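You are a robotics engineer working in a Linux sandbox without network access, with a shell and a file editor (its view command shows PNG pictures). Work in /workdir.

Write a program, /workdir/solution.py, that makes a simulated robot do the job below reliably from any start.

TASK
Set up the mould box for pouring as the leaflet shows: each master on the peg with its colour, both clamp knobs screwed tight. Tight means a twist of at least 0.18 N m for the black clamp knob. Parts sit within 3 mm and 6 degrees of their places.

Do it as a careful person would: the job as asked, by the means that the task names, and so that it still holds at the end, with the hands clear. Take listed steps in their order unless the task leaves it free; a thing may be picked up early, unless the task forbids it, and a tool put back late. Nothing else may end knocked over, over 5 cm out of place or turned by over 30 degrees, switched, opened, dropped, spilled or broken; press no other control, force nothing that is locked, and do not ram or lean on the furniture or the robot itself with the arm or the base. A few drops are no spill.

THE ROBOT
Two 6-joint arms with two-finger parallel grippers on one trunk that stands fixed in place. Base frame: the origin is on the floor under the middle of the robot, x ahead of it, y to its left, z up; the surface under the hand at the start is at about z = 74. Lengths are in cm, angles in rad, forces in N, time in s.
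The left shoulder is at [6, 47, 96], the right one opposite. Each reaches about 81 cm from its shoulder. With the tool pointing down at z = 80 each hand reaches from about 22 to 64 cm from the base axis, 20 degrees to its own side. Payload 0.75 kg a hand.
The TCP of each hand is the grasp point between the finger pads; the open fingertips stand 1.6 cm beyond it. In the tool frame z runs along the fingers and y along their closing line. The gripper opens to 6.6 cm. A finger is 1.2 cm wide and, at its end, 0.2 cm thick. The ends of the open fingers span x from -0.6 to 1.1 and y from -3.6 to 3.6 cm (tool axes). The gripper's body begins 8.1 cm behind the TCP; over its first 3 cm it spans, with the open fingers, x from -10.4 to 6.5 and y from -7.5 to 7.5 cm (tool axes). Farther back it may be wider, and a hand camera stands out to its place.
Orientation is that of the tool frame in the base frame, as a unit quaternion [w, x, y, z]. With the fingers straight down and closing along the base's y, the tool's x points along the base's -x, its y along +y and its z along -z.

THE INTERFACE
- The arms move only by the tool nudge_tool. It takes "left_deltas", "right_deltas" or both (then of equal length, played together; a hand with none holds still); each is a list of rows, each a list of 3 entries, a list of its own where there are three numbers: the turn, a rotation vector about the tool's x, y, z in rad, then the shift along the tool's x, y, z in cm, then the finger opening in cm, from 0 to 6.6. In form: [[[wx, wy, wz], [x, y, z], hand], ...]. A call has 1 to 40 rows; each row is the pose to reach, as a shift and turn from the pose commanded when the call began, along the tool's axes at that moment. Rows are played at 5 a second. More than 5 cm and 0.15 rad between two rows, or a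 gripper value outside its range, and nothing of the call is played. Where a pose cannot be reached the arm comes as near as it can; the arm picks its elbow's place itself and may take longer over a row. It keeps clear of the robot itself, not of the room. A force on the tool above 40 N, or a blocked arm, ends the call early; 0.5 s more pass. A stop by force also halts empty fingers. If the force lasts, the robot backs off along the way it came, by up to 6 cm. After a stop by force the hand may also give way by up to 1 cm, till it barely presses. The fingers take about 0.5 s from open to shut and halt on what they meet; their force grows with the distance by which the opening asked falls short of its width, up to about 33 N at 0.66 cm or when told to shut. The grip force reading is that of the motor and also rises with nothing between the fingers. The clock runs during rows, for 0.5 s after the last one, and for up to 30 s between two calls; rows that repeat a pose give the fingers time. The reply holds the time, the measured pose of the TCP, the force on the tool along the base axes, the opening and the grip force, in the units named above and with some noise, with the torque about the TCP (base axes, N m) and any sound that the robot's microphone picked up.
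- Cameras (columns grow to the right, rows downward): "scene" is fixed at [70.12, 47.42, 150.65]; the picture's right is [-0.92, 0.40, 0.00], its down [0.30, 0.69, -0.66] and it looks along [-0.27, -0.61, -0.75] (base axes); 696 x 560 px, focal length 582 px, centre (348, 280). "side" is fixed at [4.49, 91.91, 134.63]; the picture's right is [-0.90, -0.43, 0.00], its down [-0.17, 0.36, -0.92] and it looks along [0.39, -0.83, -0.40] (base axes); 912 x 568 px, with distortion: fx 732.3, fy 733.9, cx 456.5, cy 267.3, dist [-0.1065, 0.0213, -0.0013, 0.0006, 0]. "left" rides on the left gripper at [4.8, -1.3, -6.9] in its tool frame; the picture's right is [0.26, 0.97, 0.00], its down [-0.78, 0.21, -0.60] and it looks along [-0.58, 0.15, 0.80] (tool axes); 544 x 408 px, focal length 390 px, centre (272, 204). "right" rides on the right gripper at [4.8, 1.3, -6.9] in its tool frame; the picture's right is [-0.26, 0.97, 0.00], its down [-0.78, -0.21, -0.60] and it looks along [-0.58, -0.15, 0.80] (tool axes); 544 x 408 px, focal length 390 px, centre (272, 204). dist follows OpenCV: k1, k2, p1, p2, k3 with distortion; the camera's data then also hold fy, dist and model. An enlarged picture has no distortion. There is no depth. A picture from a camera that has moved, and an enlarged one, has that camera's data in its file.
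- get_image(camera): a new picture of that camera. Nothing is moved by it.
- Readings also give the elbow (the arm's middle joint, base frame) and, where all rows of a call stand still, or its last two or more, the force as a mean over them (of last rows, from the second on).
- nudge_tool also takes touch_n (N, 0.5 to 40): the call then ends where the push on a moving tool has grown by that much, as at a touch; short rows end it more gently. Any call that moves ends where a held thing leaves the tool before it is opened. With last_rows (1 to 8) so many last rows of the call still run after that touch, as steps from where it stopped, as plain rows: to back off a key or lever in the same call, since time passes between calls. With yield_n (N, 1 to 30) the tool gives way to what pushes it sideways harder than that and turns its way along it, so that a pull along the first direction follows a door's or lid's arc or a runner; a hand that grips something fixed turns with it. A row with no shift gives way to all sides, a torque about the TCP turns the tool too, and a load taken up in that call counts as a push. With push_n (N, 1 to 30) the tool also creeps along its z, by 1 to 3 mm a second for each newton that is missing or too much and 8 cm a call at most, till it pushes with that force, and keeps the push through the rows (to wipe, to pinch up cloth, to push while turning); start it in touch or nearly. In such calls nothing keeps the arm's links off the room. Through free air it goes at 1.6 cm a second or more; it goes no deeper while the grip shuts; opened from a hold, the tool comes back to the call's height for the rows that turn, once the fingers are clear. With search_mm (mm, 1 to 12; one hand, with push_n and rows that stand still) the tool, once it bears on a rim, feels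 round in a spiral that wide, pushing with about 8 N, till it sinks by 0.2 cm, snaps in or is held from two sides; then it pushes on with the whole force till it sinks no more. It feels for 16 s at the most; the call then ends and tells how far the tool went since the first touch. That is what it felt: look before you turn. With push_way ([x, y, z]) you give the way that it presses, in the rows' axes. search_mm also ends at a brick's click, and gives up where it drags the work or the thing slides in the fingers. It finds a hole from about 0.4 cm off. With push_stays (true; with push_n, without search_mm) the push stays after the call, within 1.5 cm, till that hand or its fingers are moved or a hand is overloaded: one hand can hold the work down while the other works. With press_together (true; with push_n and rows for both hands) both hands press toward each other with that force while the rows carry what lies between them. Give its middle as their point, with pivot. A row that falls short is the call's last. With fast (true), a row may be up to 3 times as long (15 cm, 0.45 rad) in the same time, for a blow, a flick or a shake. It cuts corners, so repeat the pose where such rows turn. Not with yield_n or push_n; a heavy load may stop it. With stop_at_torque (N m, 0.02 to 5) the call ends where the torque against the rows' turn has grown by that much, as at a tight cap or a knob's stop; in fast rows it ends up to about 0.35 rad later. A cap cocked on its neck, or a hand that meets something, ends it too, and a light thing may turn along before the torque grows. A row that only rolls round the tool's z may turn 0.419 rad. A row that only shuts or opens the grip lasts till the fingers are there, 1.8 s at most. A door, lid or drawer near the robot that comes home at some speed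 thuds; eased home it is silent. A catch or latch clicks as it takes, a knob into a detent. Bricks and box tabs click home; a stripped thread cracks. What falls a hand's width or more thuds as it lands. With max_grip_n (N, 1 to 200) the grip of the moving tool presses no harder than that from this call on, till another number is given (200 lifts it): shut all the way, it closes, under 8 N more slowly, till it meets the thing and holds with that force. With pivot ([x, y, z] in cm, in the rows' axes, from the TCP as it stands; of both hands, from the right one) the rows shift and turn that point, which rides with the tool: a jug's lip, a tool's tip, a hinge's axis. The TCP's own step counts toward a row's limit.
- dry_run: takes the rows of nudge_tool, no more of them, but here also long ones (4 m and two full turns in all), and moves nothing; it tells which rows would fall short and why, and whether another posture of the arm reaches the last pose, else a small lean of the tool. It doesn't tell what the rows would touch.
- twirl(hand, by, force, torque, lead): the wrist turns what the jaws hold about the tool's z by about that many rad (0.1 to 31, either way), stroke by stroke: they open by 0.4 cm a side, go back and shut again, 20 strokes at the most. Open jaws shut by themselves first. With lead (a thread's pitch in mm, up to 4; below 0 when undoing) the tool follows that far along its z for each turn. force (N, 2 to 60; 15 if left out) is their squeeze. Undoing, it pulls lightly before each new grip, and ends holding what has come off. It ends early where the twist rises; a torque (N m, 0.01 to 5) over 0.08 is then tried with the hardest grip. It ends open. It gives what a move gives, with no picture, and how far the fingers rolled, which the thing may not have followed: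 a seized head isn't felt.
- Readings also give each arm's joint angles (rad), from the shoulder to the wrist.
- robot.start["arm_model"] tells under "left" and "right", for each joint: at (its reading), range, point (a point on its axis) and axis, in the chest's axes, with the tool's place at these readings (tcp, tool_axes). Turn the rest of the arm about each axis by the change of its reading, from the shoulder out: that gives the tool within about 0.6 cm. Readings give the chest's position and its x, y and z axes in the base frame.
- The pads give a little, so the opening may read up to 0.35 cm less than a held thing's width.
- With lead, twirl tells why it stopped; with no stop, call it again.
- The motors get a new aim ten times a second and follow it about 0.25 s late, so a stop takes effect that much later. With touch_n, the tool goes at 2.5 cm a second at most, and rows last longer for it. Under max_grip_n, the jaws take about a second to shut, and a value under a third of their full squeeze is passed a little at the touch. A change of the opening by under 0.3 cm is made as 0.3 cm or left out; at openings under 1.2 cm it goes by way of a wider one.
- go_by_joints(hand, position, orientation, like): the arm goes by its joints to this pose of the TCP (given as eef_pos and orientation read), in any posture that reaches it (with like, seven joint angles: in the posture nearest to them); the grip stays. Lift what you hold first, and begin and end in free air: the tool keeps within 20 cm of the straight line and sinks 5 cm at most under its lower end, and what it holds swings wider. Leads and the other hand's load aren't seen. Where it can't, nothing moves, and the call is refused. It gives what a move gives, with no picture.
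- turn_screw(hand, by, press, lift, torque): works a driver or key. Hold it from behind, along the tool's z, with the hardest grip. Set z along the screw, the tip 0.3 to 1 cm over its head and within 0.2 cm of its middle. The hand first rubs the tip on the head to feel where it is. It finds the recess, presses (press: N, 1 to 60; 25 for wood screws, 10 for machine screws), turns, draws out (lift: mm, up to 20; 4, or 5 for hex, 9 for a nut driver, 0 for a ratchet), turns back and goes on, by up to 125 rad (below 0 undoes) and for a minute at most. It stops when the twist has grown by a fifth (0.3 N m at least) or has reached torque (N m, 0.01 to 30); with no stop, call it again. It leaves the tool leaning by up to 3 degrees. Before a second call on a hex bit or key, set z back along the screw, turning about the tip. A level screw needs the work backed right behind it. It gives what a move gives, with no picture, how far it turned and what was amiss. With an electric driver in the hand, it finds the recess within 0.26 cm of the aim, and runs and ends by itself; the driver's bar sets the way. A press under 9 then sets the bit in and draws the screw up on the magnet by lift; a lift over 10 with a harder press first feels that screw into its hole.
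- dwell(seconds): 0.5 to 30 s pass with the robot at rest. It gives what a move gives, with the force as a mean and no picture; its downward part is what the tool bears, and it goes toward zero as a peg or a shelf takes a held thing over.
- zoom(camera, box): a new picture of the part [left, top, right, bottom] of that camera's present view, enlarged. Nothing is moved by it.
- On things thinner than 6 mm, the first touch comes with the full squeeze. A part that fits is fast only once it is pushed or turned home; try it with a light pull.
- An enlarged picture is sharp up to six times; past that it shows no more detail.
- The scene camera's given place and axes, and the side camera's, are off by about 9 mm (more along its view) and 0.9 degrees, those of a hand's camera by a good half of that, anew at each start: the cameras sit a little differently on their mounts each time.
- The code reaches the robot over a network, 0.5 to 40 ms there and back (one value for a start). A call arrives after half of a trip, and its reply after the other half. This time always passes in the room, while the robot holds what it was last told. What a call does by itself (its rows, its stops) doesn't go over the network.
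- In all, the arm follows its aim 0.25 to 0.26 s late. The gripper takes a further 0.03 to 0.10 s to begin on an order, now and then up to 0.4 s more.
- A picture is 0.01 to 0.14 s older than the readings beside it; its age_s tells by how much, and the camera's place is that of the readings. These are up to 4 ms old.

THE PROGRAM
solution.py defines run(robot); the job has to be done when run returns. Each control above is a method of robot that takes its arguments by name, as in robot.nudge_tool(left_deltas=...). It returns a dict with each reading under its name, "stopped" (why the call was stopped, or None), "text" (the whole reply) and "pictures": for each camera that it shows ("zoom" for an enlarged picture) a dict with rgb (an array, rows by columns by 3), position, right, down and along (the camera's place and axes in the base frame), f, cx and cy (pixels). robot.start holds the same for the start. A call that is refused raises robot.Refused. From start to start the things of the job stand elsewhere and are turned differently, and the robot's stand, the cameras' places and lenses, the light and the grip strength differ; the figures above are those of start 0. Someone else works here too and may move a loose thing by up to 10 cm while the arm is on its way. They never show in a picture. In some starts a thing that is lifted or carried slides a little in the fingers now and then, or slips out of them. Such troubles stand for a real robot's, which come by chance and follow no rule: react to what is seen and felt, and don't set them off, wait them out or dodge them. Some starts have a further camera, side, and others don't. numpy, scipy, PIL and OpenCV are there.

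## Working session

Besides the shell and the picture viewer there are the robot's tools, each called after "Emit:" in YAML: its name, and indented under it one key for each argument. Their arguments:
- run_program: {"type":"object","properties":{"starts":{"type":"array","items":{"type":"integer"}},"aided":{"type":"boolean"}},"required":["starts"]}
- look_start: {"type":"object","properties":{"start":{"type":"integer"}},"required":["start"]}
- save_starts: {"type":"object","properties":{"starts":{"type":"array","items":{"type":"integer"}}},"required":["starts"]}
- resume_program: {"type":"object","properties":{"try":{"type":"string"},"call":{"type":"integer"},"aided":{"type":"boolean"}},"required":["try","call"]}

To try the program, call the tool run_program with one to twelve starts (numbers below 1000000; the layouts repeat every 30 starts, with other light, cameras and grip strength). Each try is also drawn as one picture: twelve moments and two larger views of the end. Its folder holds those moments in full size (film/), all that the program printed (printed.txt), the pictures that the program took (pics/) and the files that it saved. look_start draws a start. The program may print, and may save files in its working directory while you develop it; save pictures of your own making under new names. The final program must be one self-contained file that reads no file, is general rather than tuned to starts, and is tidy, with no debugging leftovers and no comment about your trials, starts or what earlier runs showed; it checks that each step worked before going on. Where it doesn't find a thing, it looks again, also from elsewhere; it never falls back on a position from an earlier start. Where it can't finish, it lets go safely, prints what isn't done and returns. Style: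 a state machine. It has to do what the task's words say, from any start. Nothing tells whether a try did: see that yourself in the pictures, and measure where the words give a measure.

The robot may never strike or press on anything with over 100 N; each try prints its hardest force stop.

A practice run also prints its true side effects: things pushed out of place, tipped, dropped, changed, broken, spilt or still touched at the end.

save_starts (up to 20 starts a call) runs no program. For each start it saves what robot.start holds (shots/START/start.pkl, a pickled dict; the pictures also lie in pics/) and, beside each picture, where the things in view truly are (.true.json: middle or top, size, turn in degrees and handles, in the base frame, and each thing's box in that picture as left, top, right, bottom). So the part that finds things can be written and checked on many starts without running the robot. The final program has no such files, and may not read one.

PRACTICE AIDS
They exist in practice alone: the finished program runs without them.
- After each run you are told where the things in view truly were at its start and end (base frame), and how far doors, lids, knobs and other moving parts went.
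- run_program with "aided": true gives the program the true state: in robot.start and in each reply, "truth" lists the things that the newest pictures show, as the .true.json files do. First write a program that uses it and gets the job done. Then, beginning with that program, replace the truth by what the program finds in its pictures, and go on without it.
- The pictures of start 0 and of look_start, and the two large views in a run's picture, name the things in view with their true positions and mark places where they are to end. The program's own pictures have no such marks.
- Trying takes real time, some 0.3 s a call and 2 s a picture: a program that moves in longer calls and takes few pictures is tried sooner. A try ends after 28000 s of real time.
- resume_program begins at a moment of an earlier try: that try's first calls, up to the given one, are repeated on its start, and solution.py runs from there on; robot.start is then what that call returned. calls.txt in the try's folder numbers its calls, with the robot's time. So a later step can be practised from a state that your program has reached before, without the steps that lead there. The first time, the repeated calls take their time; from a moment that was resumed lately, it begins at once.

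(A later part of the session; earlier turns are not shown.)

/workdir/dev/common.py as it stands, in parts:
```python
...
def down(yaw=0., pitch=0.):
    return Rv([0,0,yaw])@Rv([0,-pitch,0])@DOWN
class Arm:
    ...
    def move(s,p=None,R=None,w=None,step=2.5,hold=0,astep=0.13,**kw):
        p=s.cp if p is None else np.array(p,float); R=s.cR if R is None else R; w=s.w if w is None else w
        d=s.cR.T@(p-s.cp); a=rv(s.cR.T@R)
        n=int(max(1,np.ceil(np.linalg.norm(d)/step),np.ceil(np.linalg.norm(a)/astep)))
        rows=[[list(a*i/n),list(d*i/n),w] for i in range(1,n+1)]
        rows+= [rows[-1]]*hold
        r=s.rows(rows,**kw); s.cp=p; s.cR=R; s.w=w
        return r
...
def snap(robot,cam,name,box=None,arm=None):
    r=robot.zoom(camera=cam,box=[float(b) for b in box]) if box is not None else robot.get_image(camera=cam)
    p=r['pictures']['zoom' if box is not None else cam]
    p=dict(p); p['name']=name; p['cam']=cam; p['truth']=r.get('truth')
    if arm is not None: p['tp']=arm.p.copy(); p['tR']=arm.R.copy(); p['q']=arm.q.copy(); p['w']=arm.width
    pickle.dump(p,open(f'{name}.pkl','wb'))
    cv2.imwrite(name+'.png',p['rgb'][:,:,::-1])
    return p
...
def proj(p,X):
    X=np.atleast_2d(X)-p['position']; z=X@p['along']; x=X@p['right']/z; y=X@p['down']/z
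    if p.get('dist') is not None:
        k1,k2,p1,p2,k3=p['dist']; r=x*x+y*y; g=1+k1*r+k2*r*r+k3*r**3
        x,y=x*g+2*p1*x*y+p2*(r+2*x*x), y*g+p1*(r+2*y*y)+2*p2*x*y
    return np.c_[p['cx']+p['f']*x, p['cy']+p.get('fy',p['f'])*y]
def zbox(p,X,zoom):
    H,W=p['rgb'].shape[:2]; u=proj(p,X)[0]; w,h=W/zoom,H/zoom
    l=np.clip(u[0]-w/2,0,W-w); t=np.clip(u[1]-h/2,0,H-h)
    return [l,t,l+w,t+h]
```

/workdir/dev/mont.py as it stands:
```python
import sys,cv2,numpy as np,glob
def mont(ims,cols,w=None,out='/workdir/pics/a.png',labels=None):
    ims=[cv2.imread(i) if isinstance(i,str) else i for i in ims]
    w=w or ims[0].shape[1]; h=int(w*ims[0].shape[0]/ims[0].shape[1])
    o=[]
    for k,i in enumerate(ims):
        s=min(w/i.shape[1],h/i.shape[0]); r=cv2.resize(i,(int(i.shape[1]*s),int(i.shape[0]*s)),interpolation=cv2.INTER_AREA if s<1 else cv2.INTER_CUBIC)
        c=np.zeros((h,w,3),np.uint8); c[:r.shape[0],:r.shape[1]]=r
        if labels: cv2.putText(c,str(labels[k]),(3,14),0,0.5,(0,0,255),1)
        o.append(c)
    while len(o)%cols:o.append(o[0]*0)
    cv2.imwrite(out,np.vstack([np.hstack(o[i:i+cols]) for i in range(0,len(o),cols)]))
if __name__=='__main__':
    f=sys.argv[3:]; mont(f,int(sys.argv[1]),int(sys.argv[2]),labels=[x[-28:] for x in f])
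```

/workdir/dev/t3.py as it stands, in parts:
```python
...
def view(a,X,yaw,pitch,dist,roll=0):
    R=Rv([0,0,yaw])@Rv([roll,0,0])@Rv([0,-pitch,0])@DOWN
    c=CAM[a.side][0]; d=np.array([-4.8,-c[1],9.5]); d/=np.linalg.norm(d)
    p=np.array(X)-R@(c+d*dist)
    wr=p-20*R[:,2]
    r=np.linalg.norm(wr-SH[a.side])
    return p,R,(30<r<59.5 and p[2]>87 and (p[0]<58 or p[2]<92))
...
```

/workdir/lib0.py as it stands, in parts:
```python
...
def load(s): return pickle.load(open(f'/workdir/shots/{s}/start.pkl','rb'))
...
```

View /workdir/pics/a.png

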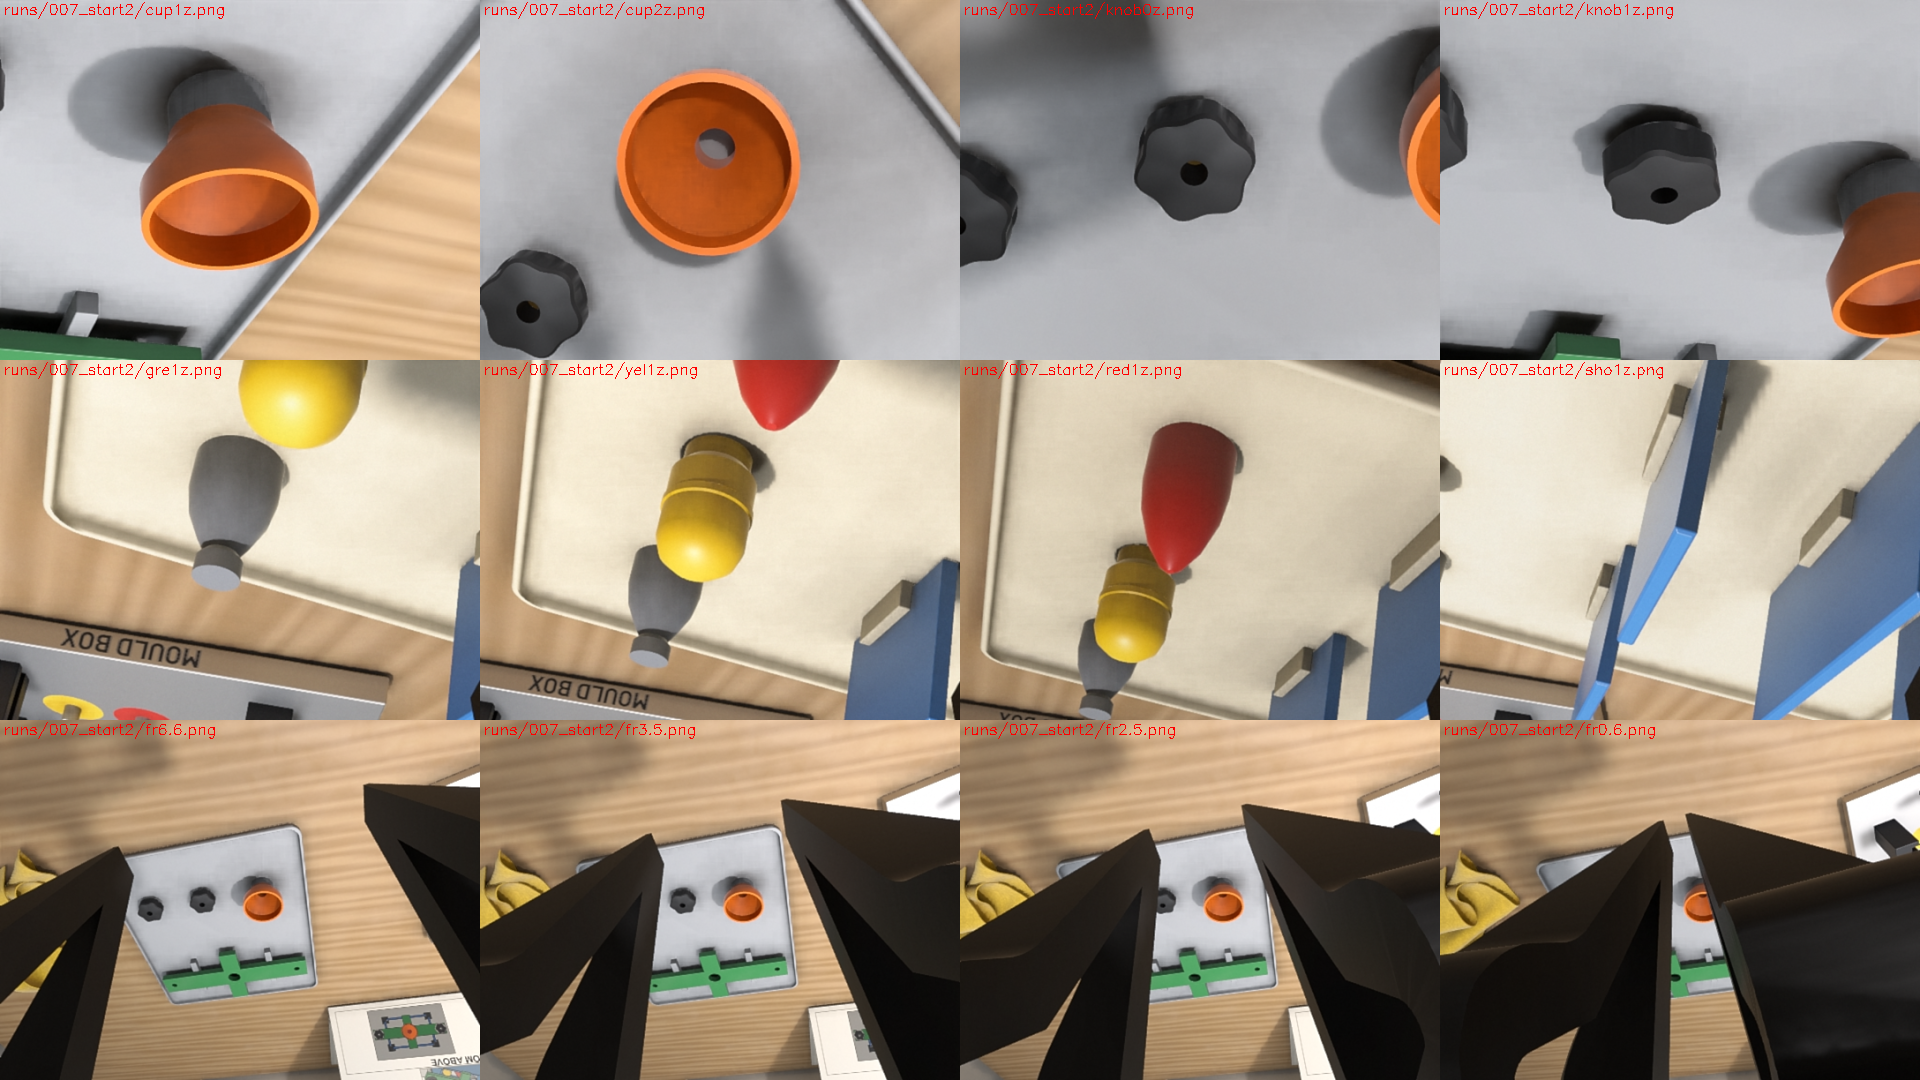

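```bash
cd /workdir; cat > dev/p0_head.py <<'E'
"""Sets up the mould box: masters, long walls, short walls, clamp cross, knobs, pouring cup.

Lengths are in cm, angles in rad, forces in N. Poses are 4 x 4 matrices in the robot's base frame.
"""
import cv2
import numpy as np
from scipy.optimize import least_squares
from scipy.spatial import ConvexHull
from scipy.spatial.transform import Rotation

DEG = np.pi / 180
UP = np.array([0.0, 0.0, 1.0])


# ---------------------------------------------------------------- poses

def turn(vector):
    return cv2.Rodrigues(np.asarray(vector, float))[0]


def rotvec(R):
    return Rotation.from_matrix(R).as_rotvec()


def pose(p=(0, 0, 0), R=None):
    T = np.eye(4)
    T[:3, 3] = p
    if R is not None:
        T[:3, :3] = R
    return T


def flat(x, y, z, yaw=0.0):
    return pose((x, y, z), turn(yaw * UP))


def inverse(T):
    return pose(-T[:3, :3].T @ T[:3, 3], T[:3, :3].T)


def apply(T, X):
    return np.asarray(X, float) @ T[:3, :3].T + T[:3, 3]


def shifted(T, d):
    return pose(T[:3, 3] + d, T[:3, :3])


def offset(A, B):
    """Shift and turn, in base axes, that take pose B to pose A."""
    return np.r_[A[:3, 3] - B[:3, 3], rotvec(A[:3, :3] @ B[:3, :3].T)]


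def moved(T, d):
    return pose(T[:3, 3] + d[:3], turn(d[3:]) @ T[:3, :3])


def yaw_of(T):
    return np.arctan2(T[1, 0], T[0, 0])


def tilt_of(T):
    return np.arccos(np.clip(T[2, 2], -1, 1))


def wrap(angle, period=2 * np.pi):
    return (angle + period / 2) % period - period / 2


def norm(v):
    return float(np.linalg.norm(v))


def unit(v):
    return np.asarray(v, float) / (np.linalg.norm(v, axis=-1, keepdims=True) + 1e-12)


E
cat > dev/p1_solid.py <<'E'
# ---------------------------------------------------------------- shapes

# Each material is told from its surroundings by a mix of log R, G, B that rises by about 1 on it.
# Where two materials meet, the one listed first gives the contrast.
CONTRAST = {
    'red': (1.2, -1.2, 0.0),
    'blue': (-1.6, 0.0, 1.6),
    'green': (-1.6, 3.2, -1.6),
    'orange': (1.1, -0.3, -0.8),
    'yellow': (0.0, 1.3, -1.3),
    'black': (-0.5, -0.5, -0.5),
    'finger': (-0.4, -0.4, -0.4),
    'grey': (-1.8, -0.8, 0.0),
    'plate': (-3.2, 0.0, 3.2),
    'steel': (0.0, 0.0, 0.0),
}
MATERIALS = list(CONTRAST)
MIX = np.array(list(CONTRAST.values()), np.float32)
NOTHING = len(MATERIALS)


class Solid:
    """A convex piece of one material. Its outline counts with the given weight."""

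    def __init__(self, material, points, weight=1.0):
        self.material = MATERIALS.index(material)
        self.weight = weight
        self.points = np.asarray(points, float)
        hull = ConvexHull(self.points)
        faces = hull.equations
        i, j = np.nonzero(np.arange(len(faces))[:, None] < hull.neighbors)
        k = hull.neighbors[i, j]
        sharp = (faces[i, :3] * faces[k, :3]).sum(1) < 1 - 1e-8
        i, j, k = i[sharp], j[sharp], k[sharp]
        self.ends = self.points[hull.simplices[i, (j + 1) % 3]], self.points[hull.simplices[i, (j + 2) % 3]]
        self.sides = faces[i], faces[k]
        self.planes = np.unique(faces.round(5), axis=0)

    def distance(self, origin, rays):
        """How far along each ray the solid begins; infinite where the ray misses it."""
        height = self.planes[:, :3] @ origin + self.planes[:, 3]
        slope = rays @ self.planes[:, :3].T
        t = -height / np.where(np.abs(slope) < 1e-12, 1e-12, slope)
        enter = np.where(slope < 0, t, 0).max(1)
        leave = np.where(slope >= 0, t, np.inf).min(1)
        return np.where(enter < leave, enter, np.inf)


def block(material, xs, ys, zs, weight=1.0):
    return Solid(material, [(x, y, z) for x in xs for y in ys for z in zs], weight)


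def lathe(material, profile, x=0.0, y=0.0, weight=1.0, facets=32):
    angles = np.arange(facets) * 2 * np.pi / facets
    return Solid(material, [(x + r * np.cos(a), y + r * np.sin(a), z) for r, z in profile for a in angles], weight)


E
cat > dev/p3_vision.py <<'E'
# ---------------------------------------------------------------- pictures

class View:
    """A picture with its camera's pose, and the bodies that ride in front of that camera."""

    def __init__(self, picture, T=None, fixed=()):
        self.rgb = np.asarray(picture['rgb'], np.float32)
        self.size = np.array(self.rgb.shape[1::-1])
        self.f = float(picture['f'])
        self.centre = np.array([picture['cx'], picture['cy']]) - 0.5
        if picture.get('dist') is not None:
            K = np.array([[self.f, 0, self.centre[0]], [0, picture['fy'], self.centre[1]], [0, 0, 1]])
            square = K.copy()
            square[1, 1] = self.f
            self.rgb = cv2.undistort(self.rgb, K, np.asarray(picture['dist'], float), None, square)
        axes = np.array([picture['right'], picture['down'], picture['along']], float).T
        self.given = pose(picture['position'], Rotation.from_matrix(axes).as_matrix())
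        self.T = self.given if T is None else T
        self.fixed = list(fixed)

    def project(self, X):
        """Pixels and depths of points."""
        P = (np.atleast_2d(X) - self.T[:3, 3]) @ self.T[:3, :3]
        return self.centre + self.f * P[:, :2] / np.maximum(P[:, 2:], 1e-3), P[:, 2]

    def rays(self, pixels):
        d = (np.atleast_2d(pixels) - self.centre) / self.f
        return np.c_[d, np.ones(len(d))] @ self.T[:3, :3].T

    def on_level(self, pixels, z):
        rays = self.rays(pixels)
        return self.T[:3, 3] + rays * ((z - self.T[2, 3]) / rays[:, 2:])

    def holds(self, pixels, margin=0):
        return ((pixels >= margin) & (pixels <= self.size - 1 - margin)).all(-1)

    def cast(self, pixels, bodies):
        """Depth and material of the nearest solid at these pixels."""
        rays = self.rays(pixels)
        depth = np.full(len(rays), np.inf)
        material = np.full(len(rays), NOTHING)
        for solids, T in bodies:
            origin, local = apply(inverse(T), self.T[:3, 3]), rays @ T[:3, :3]
            for solid in solids:
                corners, z = self.project(apply(T, solid.points))
                near = np.nonzero(((pixels >= corners.min(0)) & (pixels <= corners.max(0))).all(1) | (z.min() < 0.1))[0]
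                if len(near):
                    t = solid.distance(origin, local[near])
                    first = t < depth[near]
                    depth[near[first]], material[near[first]] = t[first], solid.material
        return depth, material

    def sample(self, pixels):
        pixels = pixels.astype(np.float32)
        return cv2.remap(self.rgb, pixels[..., 0], pixels[..., 1], cv2.INTER_LINEAR, borderMode=cv2.BORDER_REPLICATE)


class Outline:
    """Points on the visible outline of a body in one view, each with the contrast expected across it."""

    def __init__(self, view, solids, T, others=(), spacing=4.0, margin=4):
        self.view = view
        eye = apply(inverse(T), view.T[:3, 3])
        rows = [np.zeros((0, 11))]
        for solid in solids:
            if solid.weight > 0:
                rows.append(self.rim(solid, T, eye, spacing))
        rows = np.vstack(rows)
        X = apply(T, rows[:, :3])
        pixel, depth = view.project(X)
        along = unit(view.project(X + 0.01 * rows[:, 3:6] @ T[:3, :3].T)[0] - pixel)
        normal = along[:, ::-1] * [1, -1]
        outward = view.project(X + 0.01 * rows[:, 6:9] @ T[:3, :3].T)[0] - pixel
        normal *= np.sign((normal * outward).sum(1))[:, None]
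        keep = view.holds(pixel, margin) & (depth > 1)
        rows, pixel, normal, depth = rows[keep], pixel[keep], normal[keep], depth[keep]
        scene = [(solids, T), *others, *view.fixed]
        probes = np.vstack([pixel - 0.3 * normal, pixel - 2.5 * normal, pixel + 0.7 * normal, pixel + 3 * normal])
        far, seen = (a.reshape(4, -1) for a in view.cast(probes, scene))
        own = rows[:, 9].astype(int)
        keep = (seen[0] == own) & (seen[1] == own) & (seen[2] != own) & (seen[3] == seen[2]) & (far[2] > depth - 0.25)
        keep &= seen[2] != MATERIALS.index('finger')
        keep &= (seen[2] != MATERIALS.index('steel')) | (own < MATERIALS.index('black'))
        self.points, self.weight = rows[keep, :3], rows[keep, 10]
        self.pixel, self.normal = pixel[keep], normal[keep]
        own, beyond = own[keep], seen[2][keep]
        self.mix = np.where((own < beyond)[:, None], MIX[own], -MIX[np.minimum(beyond, NOTHING - 1)])

    def rim(self, solid, T, eye, spacing):
        """Evenly spread points of a solid's silhouette: place, tangent, outward way, material, weight."""
        first, second = solid.sides
        edge = (first[:, :3] @ eye + first[:, 3] > 0) != (second[:, :3] @ eye + second[:, 3] > 0)
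        a, b = solid.ends[0][edge], solid.ends[1][edge]
        ends = [self.view.project(apply(T, e))[0] for e in (a, b)]
        length = np.minimum(np.linalg.norm(ends[0] - ends[1], axis=1), 1500) + 1e-6
        total = np.cumsum(length)
        at = np.arange(spacing / 2, length.sum(), spacing)
        i = np.searchsorted(total, at)
        share = ((total[i] - at) / length[i])[:, None]
        outward = unit(first[edge, :3] + second[edge, :3])
        return np.c_[a[i] * share + b[i] * (1 - share), unit(b - a)[i], outward[i],
                     np.full(len(i), solid.material), np.full(len(i), solid.weight)]

    def search(self, reach):
        """Finds, across the outline, the edges in the picture that have the expected contrast."""
        steps = np.arange(-reach - 4, reach + 5)
        line = self.pixel[:, None] + steps[None, :, None] * self.normal[:, None]
        side = (self.normal[:, ::-1] * [1, -1])[:, None]
        colour = sum(self.view.sample(line + k * side) for k in (-1, 0, 1)) / 3
        smooth = (colour[:, :-2] + 2 * colour[:, 1:-1] + colour[:, 2:]) / 4
        slope = np.linalg.norm(smooth[:, 2:] - smooth[:, :-2], axis=2)
        level = (np.log(colour + 12) * self.mix[:, None]).sum(2)
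        drop = (level[:, 1:-7] + level[:, 2:-6] - level[:, 6:-2] - level[:, 7:-1]) / 2
        before, here, after = slope[:, 1:-3], slope[:, 2:-2], slope[:, 3:-1]
        peak = (here > before) & (here >= after) & self.view.holds(line[:, 4:-4], 2)
        self.strength = np.clip((drop - 0.15) / 0.6, 0, 1) * np.clip(here / 14, 0, 1) * peak
        self.edges = steps[4:-4] + 0.5 * (before - after) / np.minimum(before - 2 * here + after, -1e-6) * peak

    def match(self, T, scale):
        """For the body at T: the gap to the likeliest edge, how much it counts, and its slope by the pose."""
        X = apply(T, self.points)
        pixel, depth = self.view.project(X)
        gaps = self.edges - ((pixel - self.pixel) * self.normal).sum(1)[:, None]
        merit = self.strength / (1 + (gaps / scale) ** 2) ** 2
        best = np.arange(len(X)), merit.argmax(1)
        aside = (self.normal * (pixel - self.view.centre)).sum(1)
        slope = (np.c_[self.view.f * self.normal, -aside] / depth[:, None]) @ self.view.T[:3, :3].T
        return gaps[best], merit[best], np.c_[slope, np.cross(X - T[:3, 3], slope)]


class Fit:
    """Pose of a body that best explains its outline in some views, given a guess and that guess's spread."""

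    def __init__(self, views, solids, guess, spread, others=(), reaches=(14, 6, 3), start=None):
        prior = np.diag(1 / np.square(spread)) if np.ndim(spread) == 1 else np.linalg.inv(spread)
        self.T = guess if start is None else start
        self.information, self.support, self.count = prior, 0.0, 0
        for reach in reaches:
            self.outlines = [o for o in (Outline(v, solids, self.T, others) for v in views) if len(o.points)]
            if not self.outlines:
                return
            for outline in self.outlines:
                outline.search(reach)
            weight = np.concatenate([o.weight for o in self.outlines])
            for scale in np.geomspace(reach * 0.8, max(reach / 4, 1.2), 7):
                gap, merit, slope = (np.concatenate(a) for a in zip(*(o.match(self.T, scale) for o in self.outlines)))
                weighted = slope.T * merit * weight / scale ** 2
                self.information = weighted @ slope + prior
                step = np.linalg.solve(self.information, weighted @ gap - prior @ offset(self.T, guess))
                self.T = moved(self.T, step)
        self.count = len(gap)
        self.support = float(((np.abs(gap) < 1.5) * (merit > 0.08) * weight).sum() / weight.sum())


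E
cat > dev/shapes_par.py <<'E'
def base_solids(P):
    S=[block('plate',(-P['lx'],P['lx']),(-P['ly'],P['ly']),(-0.02,0),0.3)]
    for sx in (-1,1):
        for sy in (-1,1):
            def b(x0,x1,y0,y1): S.append(block('black',(sx*x0,sx*x1),(sy*y0,sy*y1),(0,P['h'])))
            b(P['x0'],P['xa'],P['y0'],P['ya']); b(P['x0'],P['x1'],P['yb'],P['y1']); b(P['xb'],P['x1'],P['y0'],P['y1']); b(P['xd'],P['x1'],P['yd'],P['y1'])
        S.append(lathe('steel',[(P['rr'],0),(P['rr'],P['rs'])],sx*P['rx'],weight=0))
        S.append(lathe('steel',[(P['tr'],P['rs']),(P['tr'],P['rt'])],sx*P['rx'],weight=0))
    for m,x in (('red',0),('yellow',P['px'])): S.append(lathe(m,[(P['dr'],0),(P['dr'],0.02)],x))
    for x in (-P['px'],0,P['px']): S.append(lathe('steel',[(P['pr'],0),(P['pr'],P['ph']-0.1),(P['pr']-0.1,P['ph'])],x,weight=0))
    return S
P0=dict(lx=10.3,ly=6.6,h=4.2,x0=5.0,x1=7.0,y0=2.8,y1=4.6,xa=5.6,ya=3.4,xb=6.3,yb=4.05,xd=5.55,yd=3.35,rx=8.45,rr=0.5,rs=5.2,tr=0.3,rt=7.6,px=3.4,dr=1.44,pr=0.4,ph=0.9)
E
cat > dev/dl.py <<'E'
import sys,pickle,glob,time
sys.path.insert(0,'/workdir/dev')
for f in ('p0_head','p1_solid','p3_vision','shapes_par'): exec(open(f'/workdir/dev/{f}.py').read())
from mont import mont
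np.set_printoptions(precision=2,suppress=True,linewidth=200)
def ld(f): return pickle.load(open(f,'rb'))
def tpose(p,name,i=0,dz=0):
    t=[t for t in p['truth'] if name in t['name']][i]
    return flat(*t['centre'][:2],t['foot_top_z'][0]+dz,t['yaw']*DEG)
def draw(view,bodies,scale=1,im=None,full=False):
    im=cv2.resize(np.clip(view.rgb,0,255).astype(np.uint8)[:,:,::-1].copy(),None,fx=scale,fy=scale,interpolation=cv2.INTER_CUBIC)
    for k,(S,T) in enumerate(bodies):
        if full:
            eye=apply(inverse(T),view.T[:3,3]); o=Outline.__new__(Outline); o.view=view
            for s in S:
                r=o.rim(s,T,eye,3.0)
                if len(r):
                    for u in view.project(apply(T,r[:,:3]))[0]:
                        if np.abs(u).max()<5000: cv2.circle(im,tuple(np.round(((u+.5)*scale-.5)*8).astype(int)),4,(255,0,255),-1,cv2.LINE_AA,3)
            continue
        o=Outline(view,S,T,bodies[:k]+bodies[k+1:])
        if not len(o.points): continue
        o.search(3); g,m,_=o.match(T,1.2)
        for u,gg,mm in zip(o.pixel,g,m):
            cv2.circle(im,tuple(np.round(((u+.5)*scale-.5)*8).astype(int)),8,(0,255,0) if abs(gg)<1.5 and mm>.08 else (255,0,255),-1,cv2.LINE_AA,3)
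    return im
E
cat > dev/f1.py <<'E'
exec(open('/workdir/dev/dl.py').read())
S=base_solids(P0); ims=[]
for f in sorted(glob.glob('/workdir/runs/006_*/s*_base.pkl')):
    p=ld(f); v=View(p); T0=tpose(p,'base',dz=1.2); t=time.time()
    F=Fit([v],S,T0,[2,2,2,.03,.03,.03],reaches=(90,50,25,12,6,3))
    print(f[-25:],F.support,F.count,offset(F.T,T0),time.time()-t)
    ims.append(draw(v,[(S,F.T)]))
mont(ims[:6],3,660)
E
python3 dev/f1.py
```

```text
006_start0/scene_base.pkl 0.6654767217016213 918 [-1.61 -0.39 -0.46 -0.02  0.02  0.01] 0.2786686420440674
/006_start0/side_base.pkl 0.6924101198402131 1041 [ 0.39 -2.41 -0.94  0.01  0.   -0.  ] 0.3164336681365967
006_start1/scene_base.pkl 0.721735668789809 1000 [ 1.2   2.63 -0.17 -0.01 -0.01 -0.01] 0.2864241600036621
/006_start1/side_base.pkl 0.23903203342618387 734 [-0.61  0.1   0.34  0.02  0.02 -0.  ] 0.25042104721069336
06_start17/scene_base.pkl 0.7372180977727972 933 [-1.49 -0.57 -0.3   0.01  0.   -0.01] 0.266923189163208
006_start17/side_base.pkl 0.574793388429752 915 [ 0.08 -2.75 -1.97  0.01 -0.    0.01] 0.2825050354003906
006_start2/scene_base.pkl 0.6976509583513475 920 [-0.51 -2.98 -3.68 -0.01 -0.01 -0.  ] 0.34237194061279297
/006_start2/side_base.pkl 0.8571223228403047 905 [ 1.95 -3.46 -2.5  -0.01 -0.01  0.02] 0.23547935485839844
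06_start20/scene_base.pkl 0.7119717272861139 873 [ 1.31 -1.18 -1.84  0.01 -0.02 -0.  ] 0.23736214637756348
006_start20/side_base.pkl 0.6518871753246754 1225 [1.88 1.16 0.78 0.01 0.   0.01] 0.29901933670043945
006_start3/scene_base.pkl 0.6401227352425481 935 [ 0.48  2.13 -3.16  0.02  0.   -0.01] 0.25785231590270996
/006_start3/side_base.pkl 0.6183806856075763 1015 [ 1.53 -0.78 -0.54 -0.01 -0.01  0.01] 0.3005506992340088
006_start5/scene_base.pkl 0.6538515504419812 964 [-0.8   0.18 -0.34  0.02 -0.    0.  ] 0.22141814231872559
/006_start5/side_base.pkl 0.7197717274997028 1056 [ 1.02 -0.67 -0.46  0.01  0.    0.  ] 0.22612857818603516
006_start8/scene_base.pkl 0.6865778541756195 948 [-1.57 -0.48 -3.01  0.01  0.01  0.01] 0.185302734375
/006_start8/side_base.pkl 0.6639388247920579 996 [-0.24 -1.52 -0.93 -0.01 -0.    0.01] 0.21322917938232422
```

View /workdir/pics/a.png

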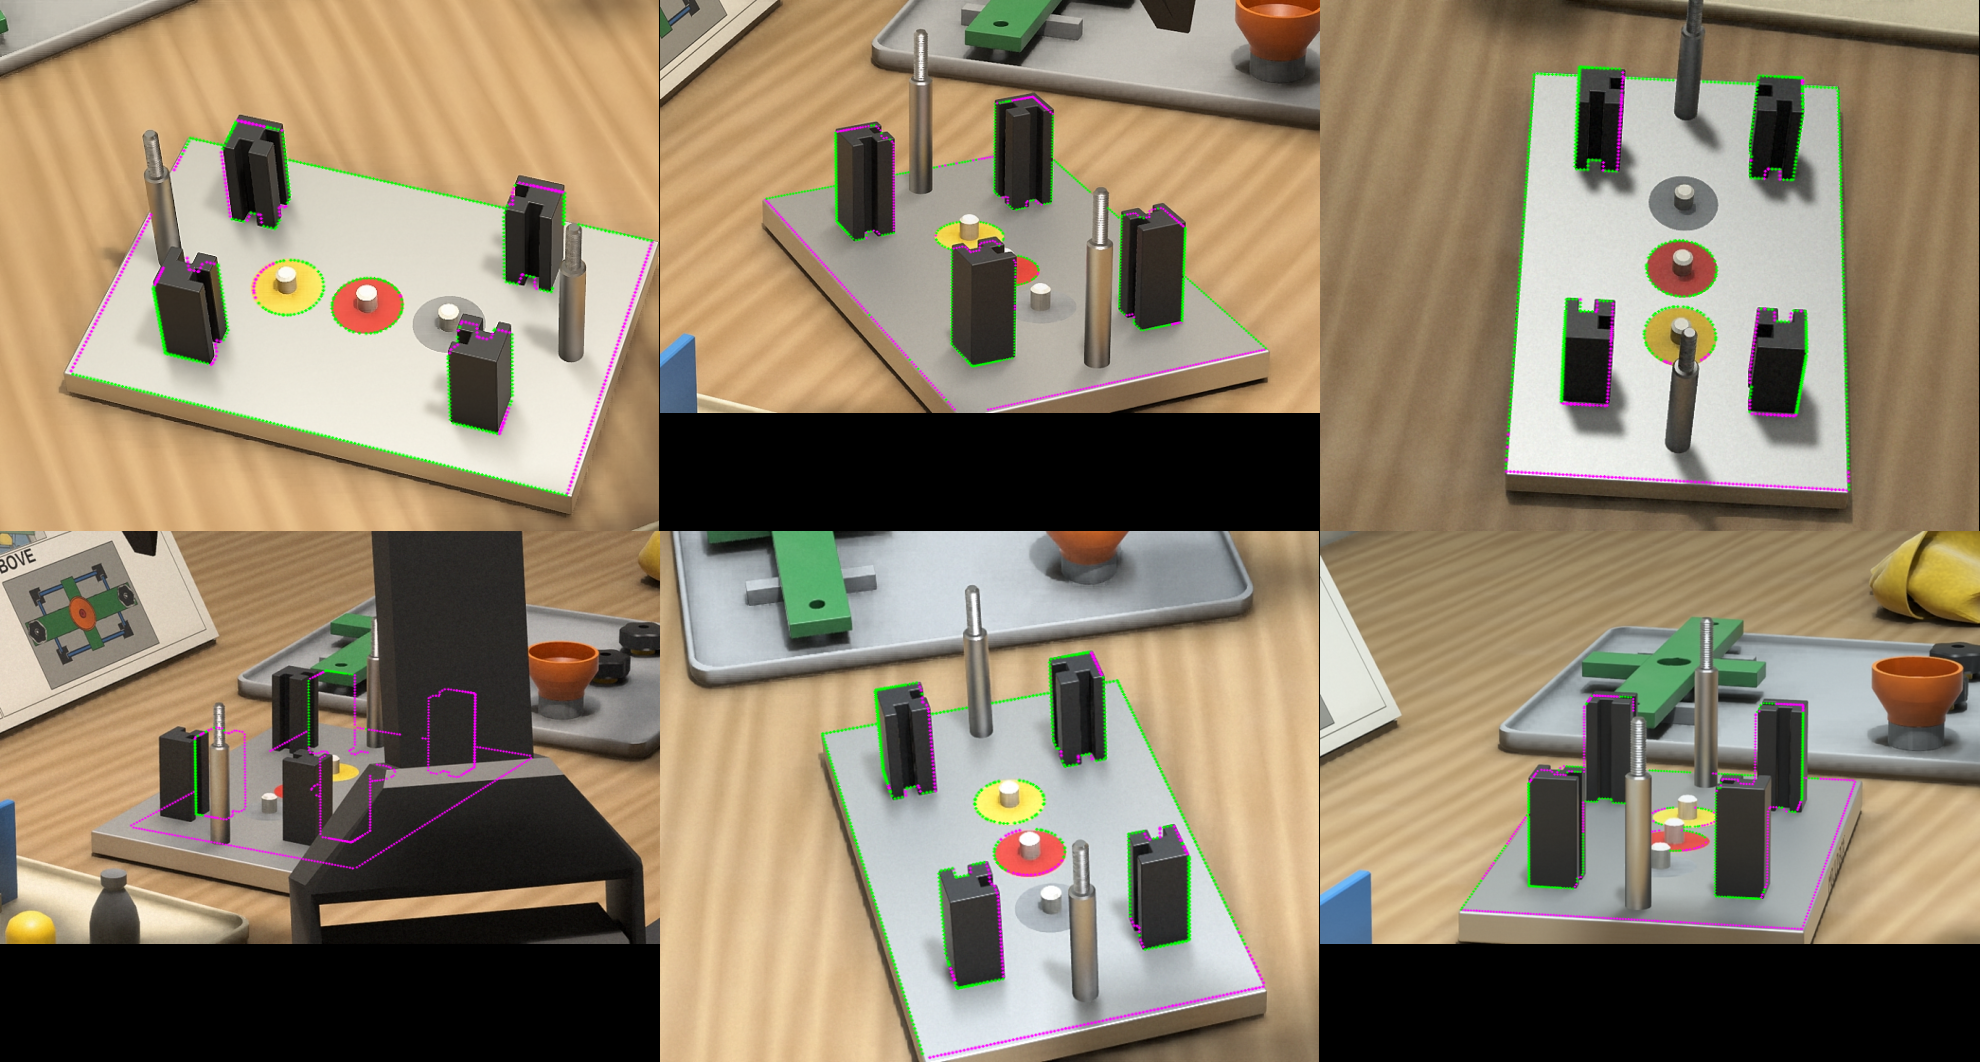

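```bash
cd /workdir; cat > dev/t4.py <<'E'
def run(robot):
    s=robot.start
    L=Arm(robot,'left'); Rr=Arm(robot,'right')
    L.move([30,30,100],down())
    k=0
    for yaw in (0,0.8,1.57,2.3):
      for w in (6.6,2.4):
        Rr.move([38,-20,86],down(yaw),w=w,hold=2)
        for cam in ('scene','side'):
            p=s['pictures'][cam]
            snap(robot,cam,f'{cam}_{k}',zbox(p,Rr.p+[0,0,4],4.5),arm=Rr)
        k+=1
E
cat dev/common.py dev/t4.py > solution.py
```

```text
(no output)
```

Emit:
run_program:
  starts: [17]
  aided: true

```text
start 17: the program ran to its end; ended at 18 s after 25 calls; force stops 0; side effects: none; picture: runs/008_start17/film.png
truly, at the start (base frame, cm): mould box base middle [51.4, -5.6, 78.4], turned -79.0 degrees; grey nozzle master middle [48.0, 15.8, 76.1], turned -90.0 degrees; red nose master middle [48.0, 28.2, 76.2], turned -90.0 degrees; yellow tank master middle [48.0, 22.0, 76.2], turned -90.0 degrees; long mould wall middle [66.0, 25.5, 77.0], turned -90.0 degrees; short mould wall middle [55.5, 27.5, 77.0], turned -90.0 degrees; long mould wall middle [61.0, 25.5, 77.0], turned -90.0 degrees; short mould wall middle [55.5, 17.5, 77.0], turned -90.0 degrees; green clamp cross middle [61.1, -31.4, 75.7], turned -83.0 degrees; orange pouring cup middle [47.5, -27.1, 76.3], turned -83.0 degrees; black clamp knob middle [48.3, -33.8, 75.2], turned -83.0 degrees; black clamp knob middle [49.1, -40.0, 75.2], turned -83.0 degrees; cream mould tray middle [56.0, 22.0, 74.7], turned -90.0 degrees
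truly, at the end (base frame, cm): mould box base middle [51.4, -5.6, 78.4], turned -79.0 degrees; grey nozzle master middle [48.0, 15.8, 76.1], turned -90.0 degrees; red nose master middle [48.0, 28.2, 76.2], turned -90.0 degrees; yellow tank master middle [48.0, 22.0, 76.2], turned -90.0 degrees; long mould wall middle [66.0, 25.5, 77.0], turned -90.0 degrees; short mould wall middle [55.5, 27.5, 77.0], turned -90.0 degrees; long mould wall middle [61.0, 25.5, 77.0], turned -90.0 degrees; short mould wall middle [55.5, 17.5, 77.0], turned -90.0 degrees; green clamp cross middle [61.1, -31.4, 75.7], turned -83.0 degrees; orange pouring cup middle [47.5, -27.1, 76.3], turned -83.0 degrees; black clamp knob middle [48.3, -33.8, 75.2], turned -83.0 degrees; black clamp knob middle [49.1, -40.0, 75.2], turned -83.0 degrees; grey mould tray middle [54.2, -32.3, 74.8], turned -83.0 degrees; cream mould tray middle [56.0, 22.0, 74.7], turned -90.0 degrees; blue t-shirt middle [53.7, 50.8, 78.6], its own corners (two of the hem, then the upper outer ends) [[54.3, 53.5, 78.6], [44.5, 49.6, 74.1], [52.2, 53.3, 74.1], [60.3, 39.2, 74.1]], the middle of its top edge [52.7, 47.7, 74.7], 12% lying open; yellow duster middle [49.3, -57.6, 75.6], its own corners [[53.8, -54.3, 74.1], [60.3, -63.0, 74.1], [39.9, -53.6, 74.5], [38.1, -50.3, 75.1]], 24% lying open
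```

```bash
cd /workdir; d=runs/008_start17; python3 -c "
import sys; sys.path.insert(0,'dev')
from mont import *
ims=[(255*(cv2.imread('$d/'+f+'.png')/255.)**0.6).astype(np.uint8) for f in ('side_0','side_3','side_4','side_7')]
mont(ims,2,800)"
```

```text
(no output)
```

View /workdir/pics/a.png

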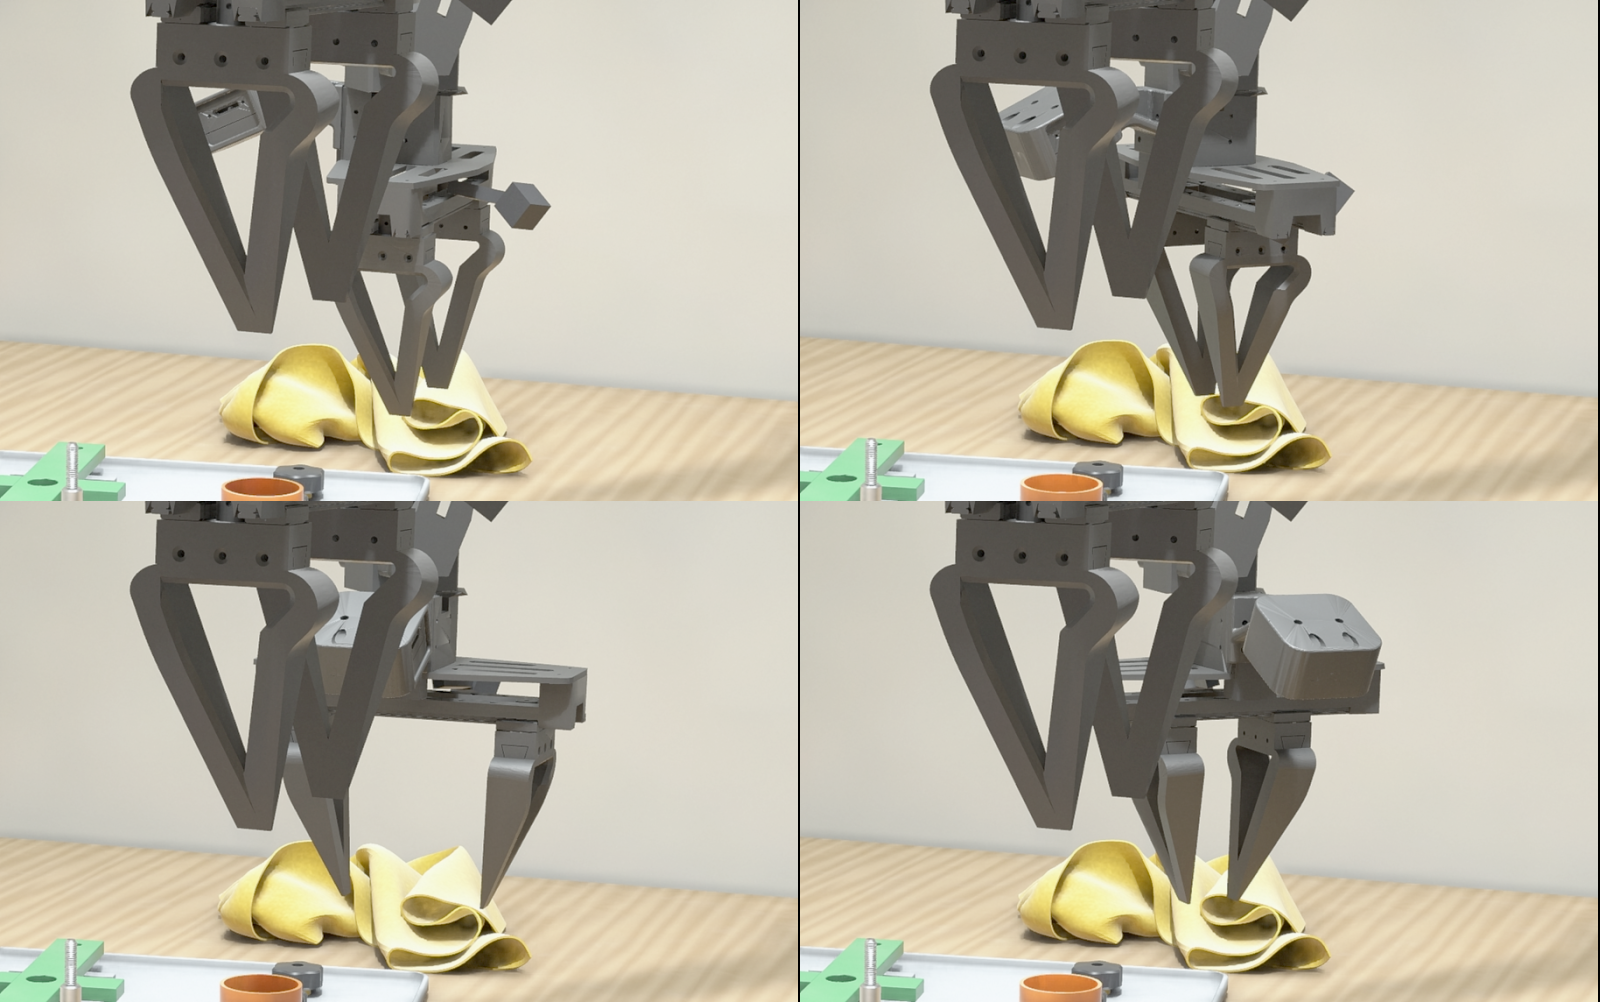

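```bash
cd /workdir; cat >> dev/dl.py <<'E'

class DOutline(Outline):
    """keeps, for each sample, which vertices it lies between"""
    def __init__(self,view,solids,T,others=(),**k):
        self.tab=[]; self.solids=solids
        super().__init__(view,solids,T,others,**k)
        idx=np.round(self.weight).astype(int); tab=np.array(self.tab).reshape(-1,5)[idx]
        self.ia,self.ib,self.sh,self.weight=tab[:,0].astype(int),tab[:,1].astype(int),tab[:,2:3],tab[:,3]; self.si=tab[:,4].astype(int)
    def rim(self,solid,T,eye,spacing):
        first,second=solid.sides
        edge=(first[:,:3]@eye+first[:,3]>0)!=(second[:,:3]@eye+second[:,3]>0)
        a,b=solid.ends[0][edge],solid.ends[1][edge]
        r=super().rim(solid,T,eye,spacing)
        if not len(r): return r
        si=[s is solid for s in self.solids].index(True); off=sum(len(s.points) for s in self.solids[:si])
        ends=[self.view.project(apply(T,e))[0] for e in (a,b)]
        length=np.minimum(np.linalg.norm(ends[0]-ends[1],axis=1),1500)+1e-6; total=np.cumsum(length)
        at=np.arange(spacing/2,length.sum(),spacing); i=np.searchsorted(total,at); share=(total[i]-at)/length[i]
        f=lambda q: np.abs(q[:,None]-solid.points[None]).sum(2).argmin(1)+off
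        n=len(self.tab); self.tab+=list(np.c_[f(a)[i],f(b)[i],share,r[:,10],np.full(len(i),si)])
        r[:,10]=n+np.arange(len(i)); return r
def shapefit(make,P,free,groups,reaches=(8,5,3,3),psig=0.5,verbose=True):
    """groups: dicts with views=[(view,args)], T, T0, sig, others"""
    P=dict(P); Pi=dict(P); n=len(free)
    for reach in reaches:
        cache={}
        def get(args):
            if args not in cache:
                S=make(P,*args); V=np.vstack([s.points for s in S]); D=[]
                for k in free:
                    Q=dict(P); Q[k]+=1e-3; D.append((np.vstack([s.points for s in make(Q,*args)])-V)/1e-3)
                cache[args]=S,np.array(D)
            return cache[args]
        O=[]
        for g in groups:
            os=[]
            for v,args in g['views']:
                S,D=get(args); o=DOutline(v,S,g['T'],g.get('others',()))
                if len(o.points): o.search(reach); o.D=D[:,o.ia]*o.sh+D[:,o.ib]*(1-o.sh); os.append(o)
            O.append(os)
        for scale in np.geomspace(reach*.8,max(reach/4,1.2),8):
            N=n+6*len(groups); H=np.zeros((N,N)); b=np.zeros(N); tot=[]
            H[range(n),range(n)]+=1/psig**2; b[:n]-=np.array([P[k]-Pi[k] for k in free])/psig**2
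            for j,(g,os) in enumerate(zip(groups,O)):
                ix=np.r_[:n,n+6*j:n+6*j+6]; pr=1/np.square(g['sig']); H[ix[n:],ix[n:]]+=pr; b[ix[n:]]-=pr*offset(g['T'],g['T0'])
                for o in os:
                    gap,m,J=o.match(g['T'],scale); Jp=np.einsum('kij,ij->ik',o.D,J[:,:3]@g['T'][:3,:3]); J=np.c_[Jp,J]
                    W=J.T*m*o.weight/scale**2; H[np.ix_(ix,ix)]+=W@J; b[ix]+=W@gap; tot.append(np.c_[gap,m])
            d=np.linalg.solve(H,b)
            for k,x in zip(free,d): P[k]+=x
            for j,(g,os) in enumerate(zip(groups,O)):
                g['T']=moved(g['T'],d[n+6*j:n+6*j+6])
                for o in os: o.points=o.points+np.einsum('k,kij->ij',d[:n],o.D)
        t=np.vstack(tot); ok=(abs(t[:,0])<1.5)&(t[:,1]>.08)
        if verbose: print('reach',reach,'support %.3f rms %.3f'%(ok.mean(),np.sqrt((t[ok,0]**2).mean())))
    sd=np.sqrt(np.diag(np.linalg.inv(H))[:n])
    print(', '.join(f'{k}={P[k]:.3f}'+(f'(±{s:.2f})' if s>0.015 else '') for k,s in zip(free,sd)))
    return P
E
cat >> dev/shapes_par.py <<'E'
def finger_solids(P,w):
    S=[]
    for s in (-1,1):
        pts=[(P['a0'],0,1.6),(P['a1'],0,1.6),(P['a0'],P['t0'],1.6),(P['a1'],P['t0'],1.6),
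             (P['b0'],0,-4.5),(P['b1'],0,-4.5),(P['c0'],P['t1'],-4.5),(P['c1'],P['t2'],-4.5)]
        S.append(Solid('finger',[(x,s*(y+w/2+P['g']),z) for x,y,z in pts]))
    return S
PF=dict(a0=0,a1=1.1,t0=0.2,b0=-2.4,b1=3.0,c0=-2.4,c1=3.0,t1=2.0,t2=2.0,g=0)
E
cat > dev/f2.py <<'E'
exec(open('/workdir/dev/dl.py').read())
groups=[]
for s in (2,6,10):
  for c in 'rl':
    vs=[]
    for w in (6.6,5.5,4.5,3.5,2.5,1.5,0.6):
        p=ld(f'/workdir/runs/007_start{s}/f{c}{w}.pkl'); v=View(p); v.T=inverse(pose(p['tp'],p['tR']))@v.given; vs.append((v,(p['w'],)))
    if s==2: print(vs[0][0].T, vs[3][0].T[:3,3],[a for v,a in vs])
    groups.append(dict(views=vs,T=np.eye(4),T0=np.eye(4),sig=[.3,.3,.3,.01,.01,.01]))
P=shapefit(finger_solids,PF,list(PF),groups,reaches=(40,25,15,8,4,3))
for g in groups: print(offset(g['T'],g['T0'])*[1,1,1,57,57,57])
mont([draw(g['views'][k][0],[(finger_solids(P,*g['views'][k][1]),g['T'])]) for g in groups[:2] for k in (0,3,6)],3,544)
E
python3 dev/f2.py
```

```text
[[-0.25 -0.78 -0.58  4.82]
 [ 0.97 -0.2  -0.15  1.17]
 [ 0.   -0.6   0.8  -7.  ]
 [ 0.    0.    0.    1.  ]] [ 4.82  1.16 -6.99] [(6.6,), (5.5,), (4.5,), (3.5,), (2.5,), (1.5,), (0.6,)]
[[ 0.26 -0.78 -0.58  4.77]
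 [ 0.97  0.21  0.15 -1.28]
 [-0.   -0.6   0.8  -6.92]
 [ 0.    0.    0.    1.  ]] [ 4.76 -1.29 -6.92] [(6.6,), (5.5,), (4.5,), (3.5,), (2.5,), (1.5,), (0.6,)]
reach 40 support 0.363 rms 0.796
reach 25 support 0.554 rms 0.748
reach 15 support 0.676 rms 0.663
reach 8 support 0.725 rms 0.614
reach 4 support 0.736 rms 0.582
reach 3 support 0.770 rms 0.564
a0=-0.250(±0.11), a1=0.577(±0.11), t0=-0.597, b0=-2.362(±0.11), b1=2.715(±0.11), c0=-2.162(±0.13), c1=2.100(±0.11), t1=1.897(±0.07), t2=2.038, g=0.597
[ 0.57  0.08 -0.08  0.1   1.06 -0.1 ]
[-0.53 -0.06 -0.04 -1.35  0.25 -0.91]
[-0.52  0.22  0.34  0.42  0.4   0.11]
[-0.44  0.21  0.93 -0.37  0.39 -0.46]
[ 0.72 -0.11 -1.18 -0.08  0.62 -0.24]
[-0.42 -0.31  0.25 -0.3   0.01 -0.17]
```

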